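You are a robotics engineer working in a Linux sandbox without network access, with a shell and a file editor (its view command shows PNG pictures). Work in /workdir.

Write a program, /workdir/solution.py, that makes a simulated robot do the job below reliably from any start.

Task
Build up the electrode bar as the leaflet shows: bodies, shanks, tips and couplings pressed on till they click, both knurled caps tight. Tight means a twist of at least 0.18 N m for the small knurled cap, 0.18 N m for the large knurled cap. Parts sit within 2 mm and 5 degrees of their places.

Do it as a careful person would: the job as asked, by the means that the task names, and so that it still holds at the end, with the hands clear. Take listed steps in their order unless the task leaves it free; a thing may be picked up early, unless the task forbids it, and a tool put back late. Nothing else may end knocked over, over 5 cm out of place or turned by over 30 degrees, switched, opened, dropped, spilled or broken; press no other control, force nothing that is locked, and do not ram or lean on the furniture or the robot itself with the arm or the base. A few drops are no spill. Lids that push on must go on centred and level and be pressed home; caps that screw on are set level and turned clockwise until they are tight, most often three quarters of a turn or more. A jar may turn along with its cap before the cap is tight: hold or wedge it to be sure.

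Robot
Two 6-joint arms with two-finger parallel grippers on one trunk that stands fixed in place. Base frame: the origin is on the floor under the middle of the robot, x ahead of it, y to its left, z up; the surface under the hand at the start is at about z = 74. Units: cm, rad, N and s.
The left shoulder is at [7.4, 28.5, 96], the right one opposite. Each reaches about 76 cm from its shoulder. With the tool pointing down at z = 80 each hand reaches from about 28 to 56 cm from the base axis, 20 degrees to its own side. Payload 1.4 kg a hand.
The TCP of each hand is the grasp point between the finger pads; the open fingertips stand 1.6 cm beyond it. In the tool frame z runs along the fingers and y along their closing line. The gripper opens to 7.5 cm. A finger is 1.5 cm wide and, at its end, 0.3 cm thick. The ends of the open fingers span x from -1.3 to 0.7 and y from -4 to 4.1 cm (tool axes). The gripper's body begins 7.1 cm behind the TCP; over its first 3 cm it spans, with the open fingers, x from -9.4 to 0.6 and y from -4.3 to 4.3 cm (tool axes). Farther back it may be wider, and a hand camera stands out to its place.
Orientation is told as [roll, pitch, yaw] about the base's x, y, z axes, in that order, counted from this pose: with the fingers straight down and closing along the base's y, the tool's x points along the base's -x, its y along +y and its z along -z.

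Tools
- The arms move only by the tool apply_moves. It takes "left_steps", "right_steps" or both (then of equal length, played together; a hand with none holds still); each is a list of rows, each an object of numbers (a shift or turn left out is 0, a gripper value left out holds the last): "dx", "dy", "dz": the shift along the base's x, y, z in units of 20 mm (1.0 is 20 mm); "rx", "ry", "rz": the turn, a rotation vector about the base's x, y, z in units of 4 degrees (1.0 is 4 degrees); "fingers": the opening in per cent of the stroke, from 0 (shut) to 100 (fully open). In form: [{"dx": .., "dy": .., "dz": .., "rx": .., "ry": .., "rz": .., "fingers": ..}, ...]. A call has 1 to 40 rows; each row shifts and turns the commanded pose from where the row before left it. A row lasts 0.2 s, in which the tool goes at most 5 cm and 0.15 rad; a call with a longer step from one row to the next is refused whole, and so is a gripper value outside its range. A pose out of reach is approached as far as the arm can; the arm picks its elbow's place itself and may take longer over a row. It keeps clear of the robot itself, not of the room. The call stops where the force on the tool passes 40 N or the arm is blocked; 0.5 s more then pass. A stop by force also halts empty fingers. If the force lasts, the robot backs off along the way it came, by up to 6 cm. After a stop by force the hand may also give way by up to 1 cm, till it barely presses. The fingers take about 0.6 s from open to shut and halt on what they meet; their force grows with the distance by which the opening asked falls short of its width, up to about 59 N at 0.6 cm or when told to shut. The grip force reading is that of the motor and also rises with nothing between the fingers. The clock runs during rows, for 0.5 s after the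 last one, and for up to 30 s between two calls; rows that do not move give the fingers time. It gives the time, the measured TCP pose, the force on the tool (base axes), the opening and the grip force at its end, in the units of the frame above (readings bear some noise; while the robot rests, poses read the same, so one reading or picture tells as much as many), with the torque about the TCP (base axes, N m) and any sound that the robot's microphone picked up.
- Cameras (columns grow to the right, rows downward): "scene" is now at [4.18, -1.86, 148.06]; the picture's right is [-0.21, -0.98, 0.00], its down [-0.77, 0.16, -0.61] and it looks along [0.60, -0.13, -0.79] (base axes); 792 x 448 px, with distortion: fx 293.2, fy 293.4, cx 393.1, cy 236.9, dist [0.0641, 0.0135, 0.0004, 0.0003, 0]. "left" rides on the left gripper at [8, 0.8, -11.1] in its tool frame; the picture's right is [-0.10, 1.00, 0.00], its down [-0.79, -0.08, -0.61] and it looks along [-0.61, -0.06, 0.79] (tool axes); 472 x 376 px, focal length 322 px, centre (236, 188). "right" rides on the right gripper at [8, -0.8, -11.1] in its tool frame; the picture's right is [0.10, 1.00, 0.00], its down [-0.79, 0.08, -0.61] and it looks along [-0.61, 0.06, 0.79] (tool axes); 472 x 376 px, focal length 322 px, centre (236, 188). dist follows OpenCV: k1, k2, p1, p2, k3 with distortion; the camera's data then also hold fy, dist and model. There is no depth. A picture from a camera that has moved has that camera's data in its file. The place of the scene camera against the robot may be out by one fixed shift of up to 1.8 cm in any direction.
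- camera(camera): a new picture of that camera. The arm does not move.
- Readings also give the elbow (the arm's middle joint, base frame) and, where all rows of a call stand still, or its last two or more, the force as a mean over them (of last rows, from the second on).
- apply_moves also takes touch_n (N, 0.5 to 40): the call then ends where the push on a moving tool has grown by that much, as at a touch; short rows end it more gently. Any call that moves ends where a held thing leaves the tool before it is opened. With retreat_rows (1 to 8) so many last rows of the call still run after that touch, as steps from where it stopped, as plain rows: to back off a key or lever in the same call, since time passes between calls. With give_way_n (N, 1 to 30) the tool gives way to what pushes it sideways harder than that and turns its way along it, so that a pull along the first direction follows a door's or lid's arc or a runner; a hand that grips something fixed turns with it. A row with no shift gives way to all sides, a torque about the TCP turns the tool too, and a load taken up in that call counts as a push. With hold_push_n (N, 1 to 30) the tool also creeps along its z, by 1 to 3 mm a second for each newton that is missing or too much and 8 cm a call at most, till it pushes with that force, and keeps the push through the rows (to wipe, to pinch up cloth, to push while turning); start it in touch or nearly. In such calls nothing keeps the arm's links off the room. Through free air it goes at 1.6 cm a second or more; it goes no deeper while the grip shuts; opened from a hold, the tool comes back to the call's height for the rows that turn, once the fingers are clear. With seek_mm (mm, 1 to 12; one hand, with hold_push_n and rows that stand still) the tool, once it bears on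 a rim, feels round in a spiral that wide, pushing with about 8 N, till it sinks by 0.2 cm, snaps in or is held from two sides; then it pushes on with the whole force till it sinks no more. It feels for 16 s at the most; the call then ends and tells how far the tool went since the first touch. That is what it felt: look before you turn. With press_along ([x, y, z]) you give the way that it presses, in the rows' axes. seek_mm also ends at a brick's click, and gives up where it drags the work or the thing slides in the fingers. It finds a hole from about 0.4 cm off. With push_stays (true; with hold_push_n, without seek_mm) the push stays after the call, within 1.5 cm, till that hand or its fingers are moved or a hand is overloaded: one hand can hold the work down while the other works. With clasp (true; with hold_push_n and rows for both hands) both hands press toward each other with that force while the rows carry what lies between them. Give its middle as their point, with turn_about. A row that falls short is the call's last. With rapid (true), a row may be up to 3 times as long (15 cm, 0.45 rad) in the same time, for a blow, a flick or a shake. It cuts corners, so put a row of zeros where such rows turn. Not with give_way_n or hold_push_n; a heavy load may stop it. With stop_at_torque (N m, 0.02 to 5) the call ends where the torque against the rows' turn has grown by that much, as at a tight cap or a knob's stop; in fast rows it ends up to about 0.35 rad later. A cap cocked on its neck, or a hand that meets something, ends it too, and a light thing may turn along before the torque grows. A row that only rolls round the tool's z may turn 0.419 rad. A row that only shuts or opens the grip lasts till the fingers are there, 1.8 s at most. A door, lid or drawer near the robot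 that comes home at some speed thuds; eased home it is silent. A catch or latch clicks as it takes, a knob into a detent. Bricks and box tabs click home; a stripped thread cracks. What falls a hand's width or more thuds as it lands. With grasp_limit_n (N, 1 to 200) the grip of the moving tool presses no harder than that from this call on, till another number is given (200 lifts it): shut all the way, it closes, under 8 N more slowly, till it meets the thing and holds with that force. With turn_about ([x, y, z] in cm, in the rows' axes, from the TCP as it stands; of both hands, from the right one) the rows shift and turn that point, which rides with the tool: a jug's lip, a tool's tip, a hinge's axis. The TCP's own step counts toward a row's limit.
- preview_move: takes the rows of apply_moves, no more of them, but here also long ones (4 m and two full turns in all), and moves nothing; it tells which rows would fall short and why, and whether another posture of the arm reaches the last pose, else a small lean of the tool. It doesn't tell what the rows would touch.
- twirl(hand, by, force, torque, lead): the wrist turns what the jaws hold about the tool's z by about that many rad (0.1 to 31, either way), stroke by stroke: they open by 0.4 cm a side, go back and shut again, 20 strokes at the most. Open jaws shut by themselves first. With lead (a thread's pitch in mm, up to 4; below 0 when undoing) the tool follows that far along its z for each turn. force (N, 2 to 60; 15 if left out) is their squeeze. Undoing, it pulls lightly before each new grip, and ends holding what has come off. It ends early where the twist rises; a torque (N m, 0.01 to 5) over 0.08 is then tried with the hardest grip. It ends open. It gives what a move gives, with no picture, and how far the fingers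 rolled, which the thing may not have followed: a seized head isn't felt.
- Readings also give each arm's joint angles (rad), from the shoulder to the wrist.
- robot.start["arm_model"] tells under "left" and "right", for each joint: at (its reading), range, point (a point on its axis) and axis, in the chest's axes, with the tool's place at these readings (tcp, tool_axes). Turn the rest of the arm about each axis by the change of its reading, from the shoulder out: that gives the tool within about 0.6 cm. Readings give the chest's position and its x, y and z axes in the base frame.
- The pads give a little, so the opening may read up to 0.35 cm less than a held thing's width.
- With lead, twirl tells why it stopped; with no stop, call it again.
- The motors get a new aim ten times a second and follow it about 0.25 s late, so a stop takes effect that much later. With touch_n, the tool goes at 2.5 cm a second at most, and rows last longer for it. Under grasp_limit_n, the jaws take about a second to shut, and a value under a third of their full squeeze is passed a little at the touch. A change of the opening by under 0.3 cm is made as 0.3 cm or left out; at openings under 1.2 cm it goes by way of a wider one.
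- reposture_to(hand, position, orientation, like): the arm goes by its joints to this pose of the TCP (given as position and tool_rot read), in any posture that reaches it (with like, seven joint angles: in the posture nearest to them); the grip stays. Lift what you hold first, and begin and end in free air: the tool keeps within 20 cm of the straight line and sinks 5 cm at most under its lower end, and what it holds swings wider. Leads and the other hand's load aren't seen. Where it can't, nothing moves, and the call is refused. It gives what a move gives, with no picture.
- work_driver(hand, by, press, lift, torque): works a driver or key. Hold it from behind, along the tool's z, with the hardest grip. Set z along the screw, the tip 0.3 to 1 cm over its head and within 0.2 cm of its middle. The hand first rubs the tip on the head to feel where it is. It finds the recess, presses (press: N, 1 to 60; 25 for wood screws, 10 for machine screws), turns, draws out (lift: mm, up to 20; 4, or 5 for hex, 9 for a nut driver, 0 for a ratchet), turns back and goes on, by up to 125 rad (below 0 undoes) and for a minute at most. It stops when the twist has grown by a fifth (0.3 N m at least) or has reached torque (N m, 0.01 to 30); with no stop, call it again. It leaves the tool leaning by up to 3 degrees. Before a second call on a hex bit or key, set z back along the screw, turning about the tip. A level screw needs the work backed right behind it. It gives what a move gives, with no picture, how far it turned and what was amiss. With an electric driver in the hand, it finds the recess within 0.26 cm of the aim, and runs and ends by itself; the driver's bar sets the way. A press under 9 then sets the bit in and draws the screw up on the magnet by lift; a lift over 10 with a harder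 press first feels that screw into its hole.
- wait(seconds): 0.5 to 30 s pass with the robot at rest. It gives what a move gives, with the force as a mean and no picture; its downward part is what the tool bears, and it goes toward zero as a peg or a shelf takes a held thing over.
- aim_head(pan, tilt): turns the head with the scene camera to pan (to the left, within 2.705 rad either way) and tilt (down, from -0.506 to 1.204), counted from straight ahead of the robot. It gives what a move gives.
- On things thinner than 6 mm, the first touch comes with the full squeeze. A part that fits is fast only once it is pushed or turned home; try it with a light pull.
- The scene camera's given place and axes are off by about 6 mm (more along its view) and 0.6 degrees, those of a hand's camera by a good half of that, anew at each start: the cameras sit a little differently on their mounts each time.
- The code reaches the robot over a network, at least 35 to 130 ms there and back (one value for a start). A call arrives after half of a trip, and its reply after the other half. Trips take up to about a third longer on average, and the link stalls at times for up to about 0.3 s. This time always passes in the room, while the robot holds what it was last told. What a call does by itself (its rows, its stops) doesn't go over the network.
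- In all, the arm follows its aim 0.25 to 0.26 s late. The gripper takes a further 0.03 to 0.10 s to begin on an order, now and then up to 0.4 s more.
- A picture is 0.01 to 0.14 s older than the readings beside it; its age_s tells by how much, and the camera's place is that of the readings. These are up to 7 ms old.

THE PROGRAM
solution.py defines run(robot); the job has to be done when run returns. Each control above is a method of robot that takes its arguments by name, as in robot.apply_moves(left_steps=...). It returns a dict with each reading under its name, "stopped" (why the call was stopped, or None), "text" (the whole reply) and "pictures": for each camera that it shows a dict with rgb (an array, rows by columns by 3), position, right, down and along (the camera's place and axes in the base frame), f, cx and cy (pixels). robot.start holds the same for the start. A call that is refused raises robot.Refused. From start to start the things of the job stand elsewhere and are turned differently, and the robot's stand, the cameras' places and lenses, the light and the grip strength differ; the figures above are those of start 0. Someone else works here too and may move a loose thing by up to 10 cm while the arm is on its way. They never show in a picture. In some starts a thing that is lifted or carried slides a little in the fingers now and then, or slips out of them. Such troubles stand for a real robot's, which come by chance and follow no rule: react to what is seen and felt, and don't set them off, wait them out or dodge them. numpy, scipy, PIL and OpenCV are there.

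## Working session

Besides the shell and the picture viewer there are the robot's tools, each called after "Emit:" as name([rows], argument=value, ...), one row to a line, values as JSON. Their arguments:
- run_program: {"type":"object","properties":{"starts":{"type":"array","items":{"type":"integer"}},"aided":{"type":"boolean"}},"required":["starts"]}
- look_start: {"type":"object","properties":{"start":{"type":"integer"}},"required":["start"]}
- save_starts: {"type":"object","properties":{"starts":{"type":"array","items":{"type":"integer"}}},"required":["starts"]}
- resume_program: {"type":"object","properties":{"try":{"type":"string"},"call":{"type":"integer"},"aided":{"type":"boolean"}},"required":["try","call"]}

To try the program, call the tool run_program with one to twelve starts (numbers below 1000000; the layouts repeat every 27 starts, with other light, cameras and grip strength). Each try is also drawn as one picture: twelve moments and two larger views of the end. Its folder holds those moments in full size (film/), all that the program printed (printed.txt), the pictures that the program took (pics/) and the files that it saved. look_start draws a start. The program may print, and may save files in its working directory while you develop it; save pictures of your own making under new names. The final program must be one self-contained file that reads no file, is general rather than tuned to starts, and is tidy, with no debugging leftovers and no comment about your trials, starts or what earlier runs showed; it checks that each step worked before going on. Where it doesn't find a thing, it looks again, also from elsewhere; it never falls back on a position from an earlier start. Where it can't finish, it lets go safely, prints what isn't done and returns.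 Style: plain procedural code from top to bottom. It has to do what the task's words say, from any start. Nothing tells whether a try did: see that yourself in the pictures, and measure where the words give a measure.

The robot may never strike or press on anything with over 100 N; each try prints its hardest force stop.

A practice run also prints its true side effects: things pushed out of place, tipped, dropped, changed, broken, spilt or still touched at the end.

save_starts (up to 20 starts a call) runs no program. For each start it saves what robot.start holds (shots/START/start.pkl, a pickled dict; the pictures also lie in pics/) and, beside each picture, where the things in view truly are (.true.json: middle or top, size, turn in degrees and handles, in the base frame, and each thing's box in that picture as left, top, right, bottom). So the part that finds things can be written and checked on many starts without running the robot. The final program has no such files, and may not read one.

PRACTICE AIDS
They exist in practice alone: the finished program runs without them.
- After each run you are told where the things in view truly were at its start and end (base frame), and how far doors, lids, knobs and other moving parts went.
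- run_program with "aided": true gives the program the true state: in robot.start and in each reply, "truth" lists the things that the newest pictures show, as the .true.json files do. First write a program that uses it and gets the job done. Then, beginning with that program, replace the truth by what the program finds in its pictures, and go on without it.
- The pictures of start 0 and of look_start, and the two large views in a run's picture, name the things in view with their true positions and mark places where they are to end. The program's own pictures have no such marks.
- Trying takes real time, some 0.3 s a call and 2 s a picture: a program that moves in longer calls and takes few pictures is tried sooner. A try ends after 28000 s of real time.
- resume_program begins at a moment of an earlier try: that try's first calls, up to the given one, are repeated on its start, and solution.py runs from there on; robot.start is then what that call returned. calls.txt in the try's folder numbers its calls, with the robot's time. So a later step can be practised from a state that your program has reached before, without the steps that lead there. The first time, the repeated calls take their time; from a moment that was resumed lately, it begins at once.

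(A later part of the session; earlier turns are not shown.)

View /workdir/tmp/m.png

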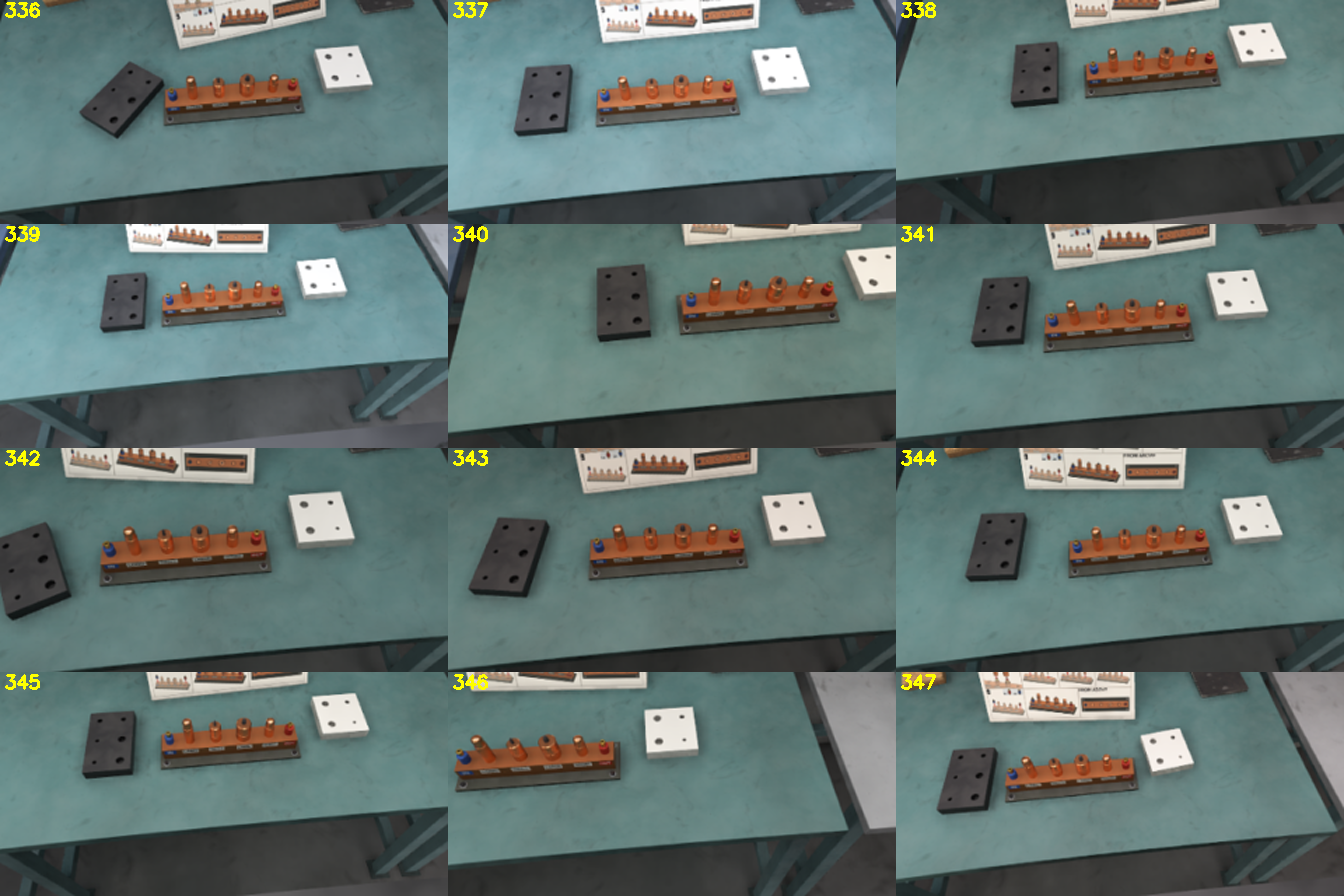

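```bash
cd /workdir && cmp solution.py tmp/clean_058.py && echo same && python3 -m py_compile solution.py && echo compiles && wc -l solution.py && grep -nE "open\(|pickle|truth|imwrite|\.save\(|np\.load|json" solution.py | head; ls runs/058; for d in runs/058/*/; do echo "$d: $(tail -n 3 $d/printed.txt 2>/dev/null | tr '\n' '|')"; done
```

```text
same
compiles
2435 solution.py
runs/058/*/: ls: cannot access 'runs/058': No such file or directory
```

```bash
cd /workdir && ls; ls runs | tail -n 16; for d in $(ls -d runs/*058* 2>/dev/null); do echo "$d: $(tail -n 3 $d/printed.txt 2>/dev/null | tr '\n' '|')"; done
```

```text
__pycache__
barfit.py
build.sh
calls.py
dev.py
dev_m.py
dev_survey.py
dev_x1.py
dig.py
ed.py
harness.py
kfit.py
kin.py
lib.py
mont.py
moved.py
pics
runs
shots
solution.py
src
src_048
src_049
src_050
src_052
src_054
src_057
start0
tmp
tr.py
vis.py
057_start332
057_start333
057_start334
057_start335
058_start336
058_start337
058_start338
058_start339
058_start340
058_start341
058_start342
058_start343
058_start344
058_start345
058_start346
058_start347
runs/058_start336: The electrode bar is built.|
runs/058_start337: The electrode bar is built.|
runs/058_start338: The electrode bar is built.|
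runs/058_start339: The electrode bar is built.|
runs/058_start340: The electrode bar is built.|
runs/058_start341: The electrode bar is built.|
runs/058_start342: The electrode bar is built.|
runs/058_start343: The electrode bar is built.|
runs/058_start344: The electrode bar is built.|
runs/058_start345: The electrode bar is built.|
runs/058_start346: The electrode bar is built.|
runs/058_start347: The electrode bar is built.|
```

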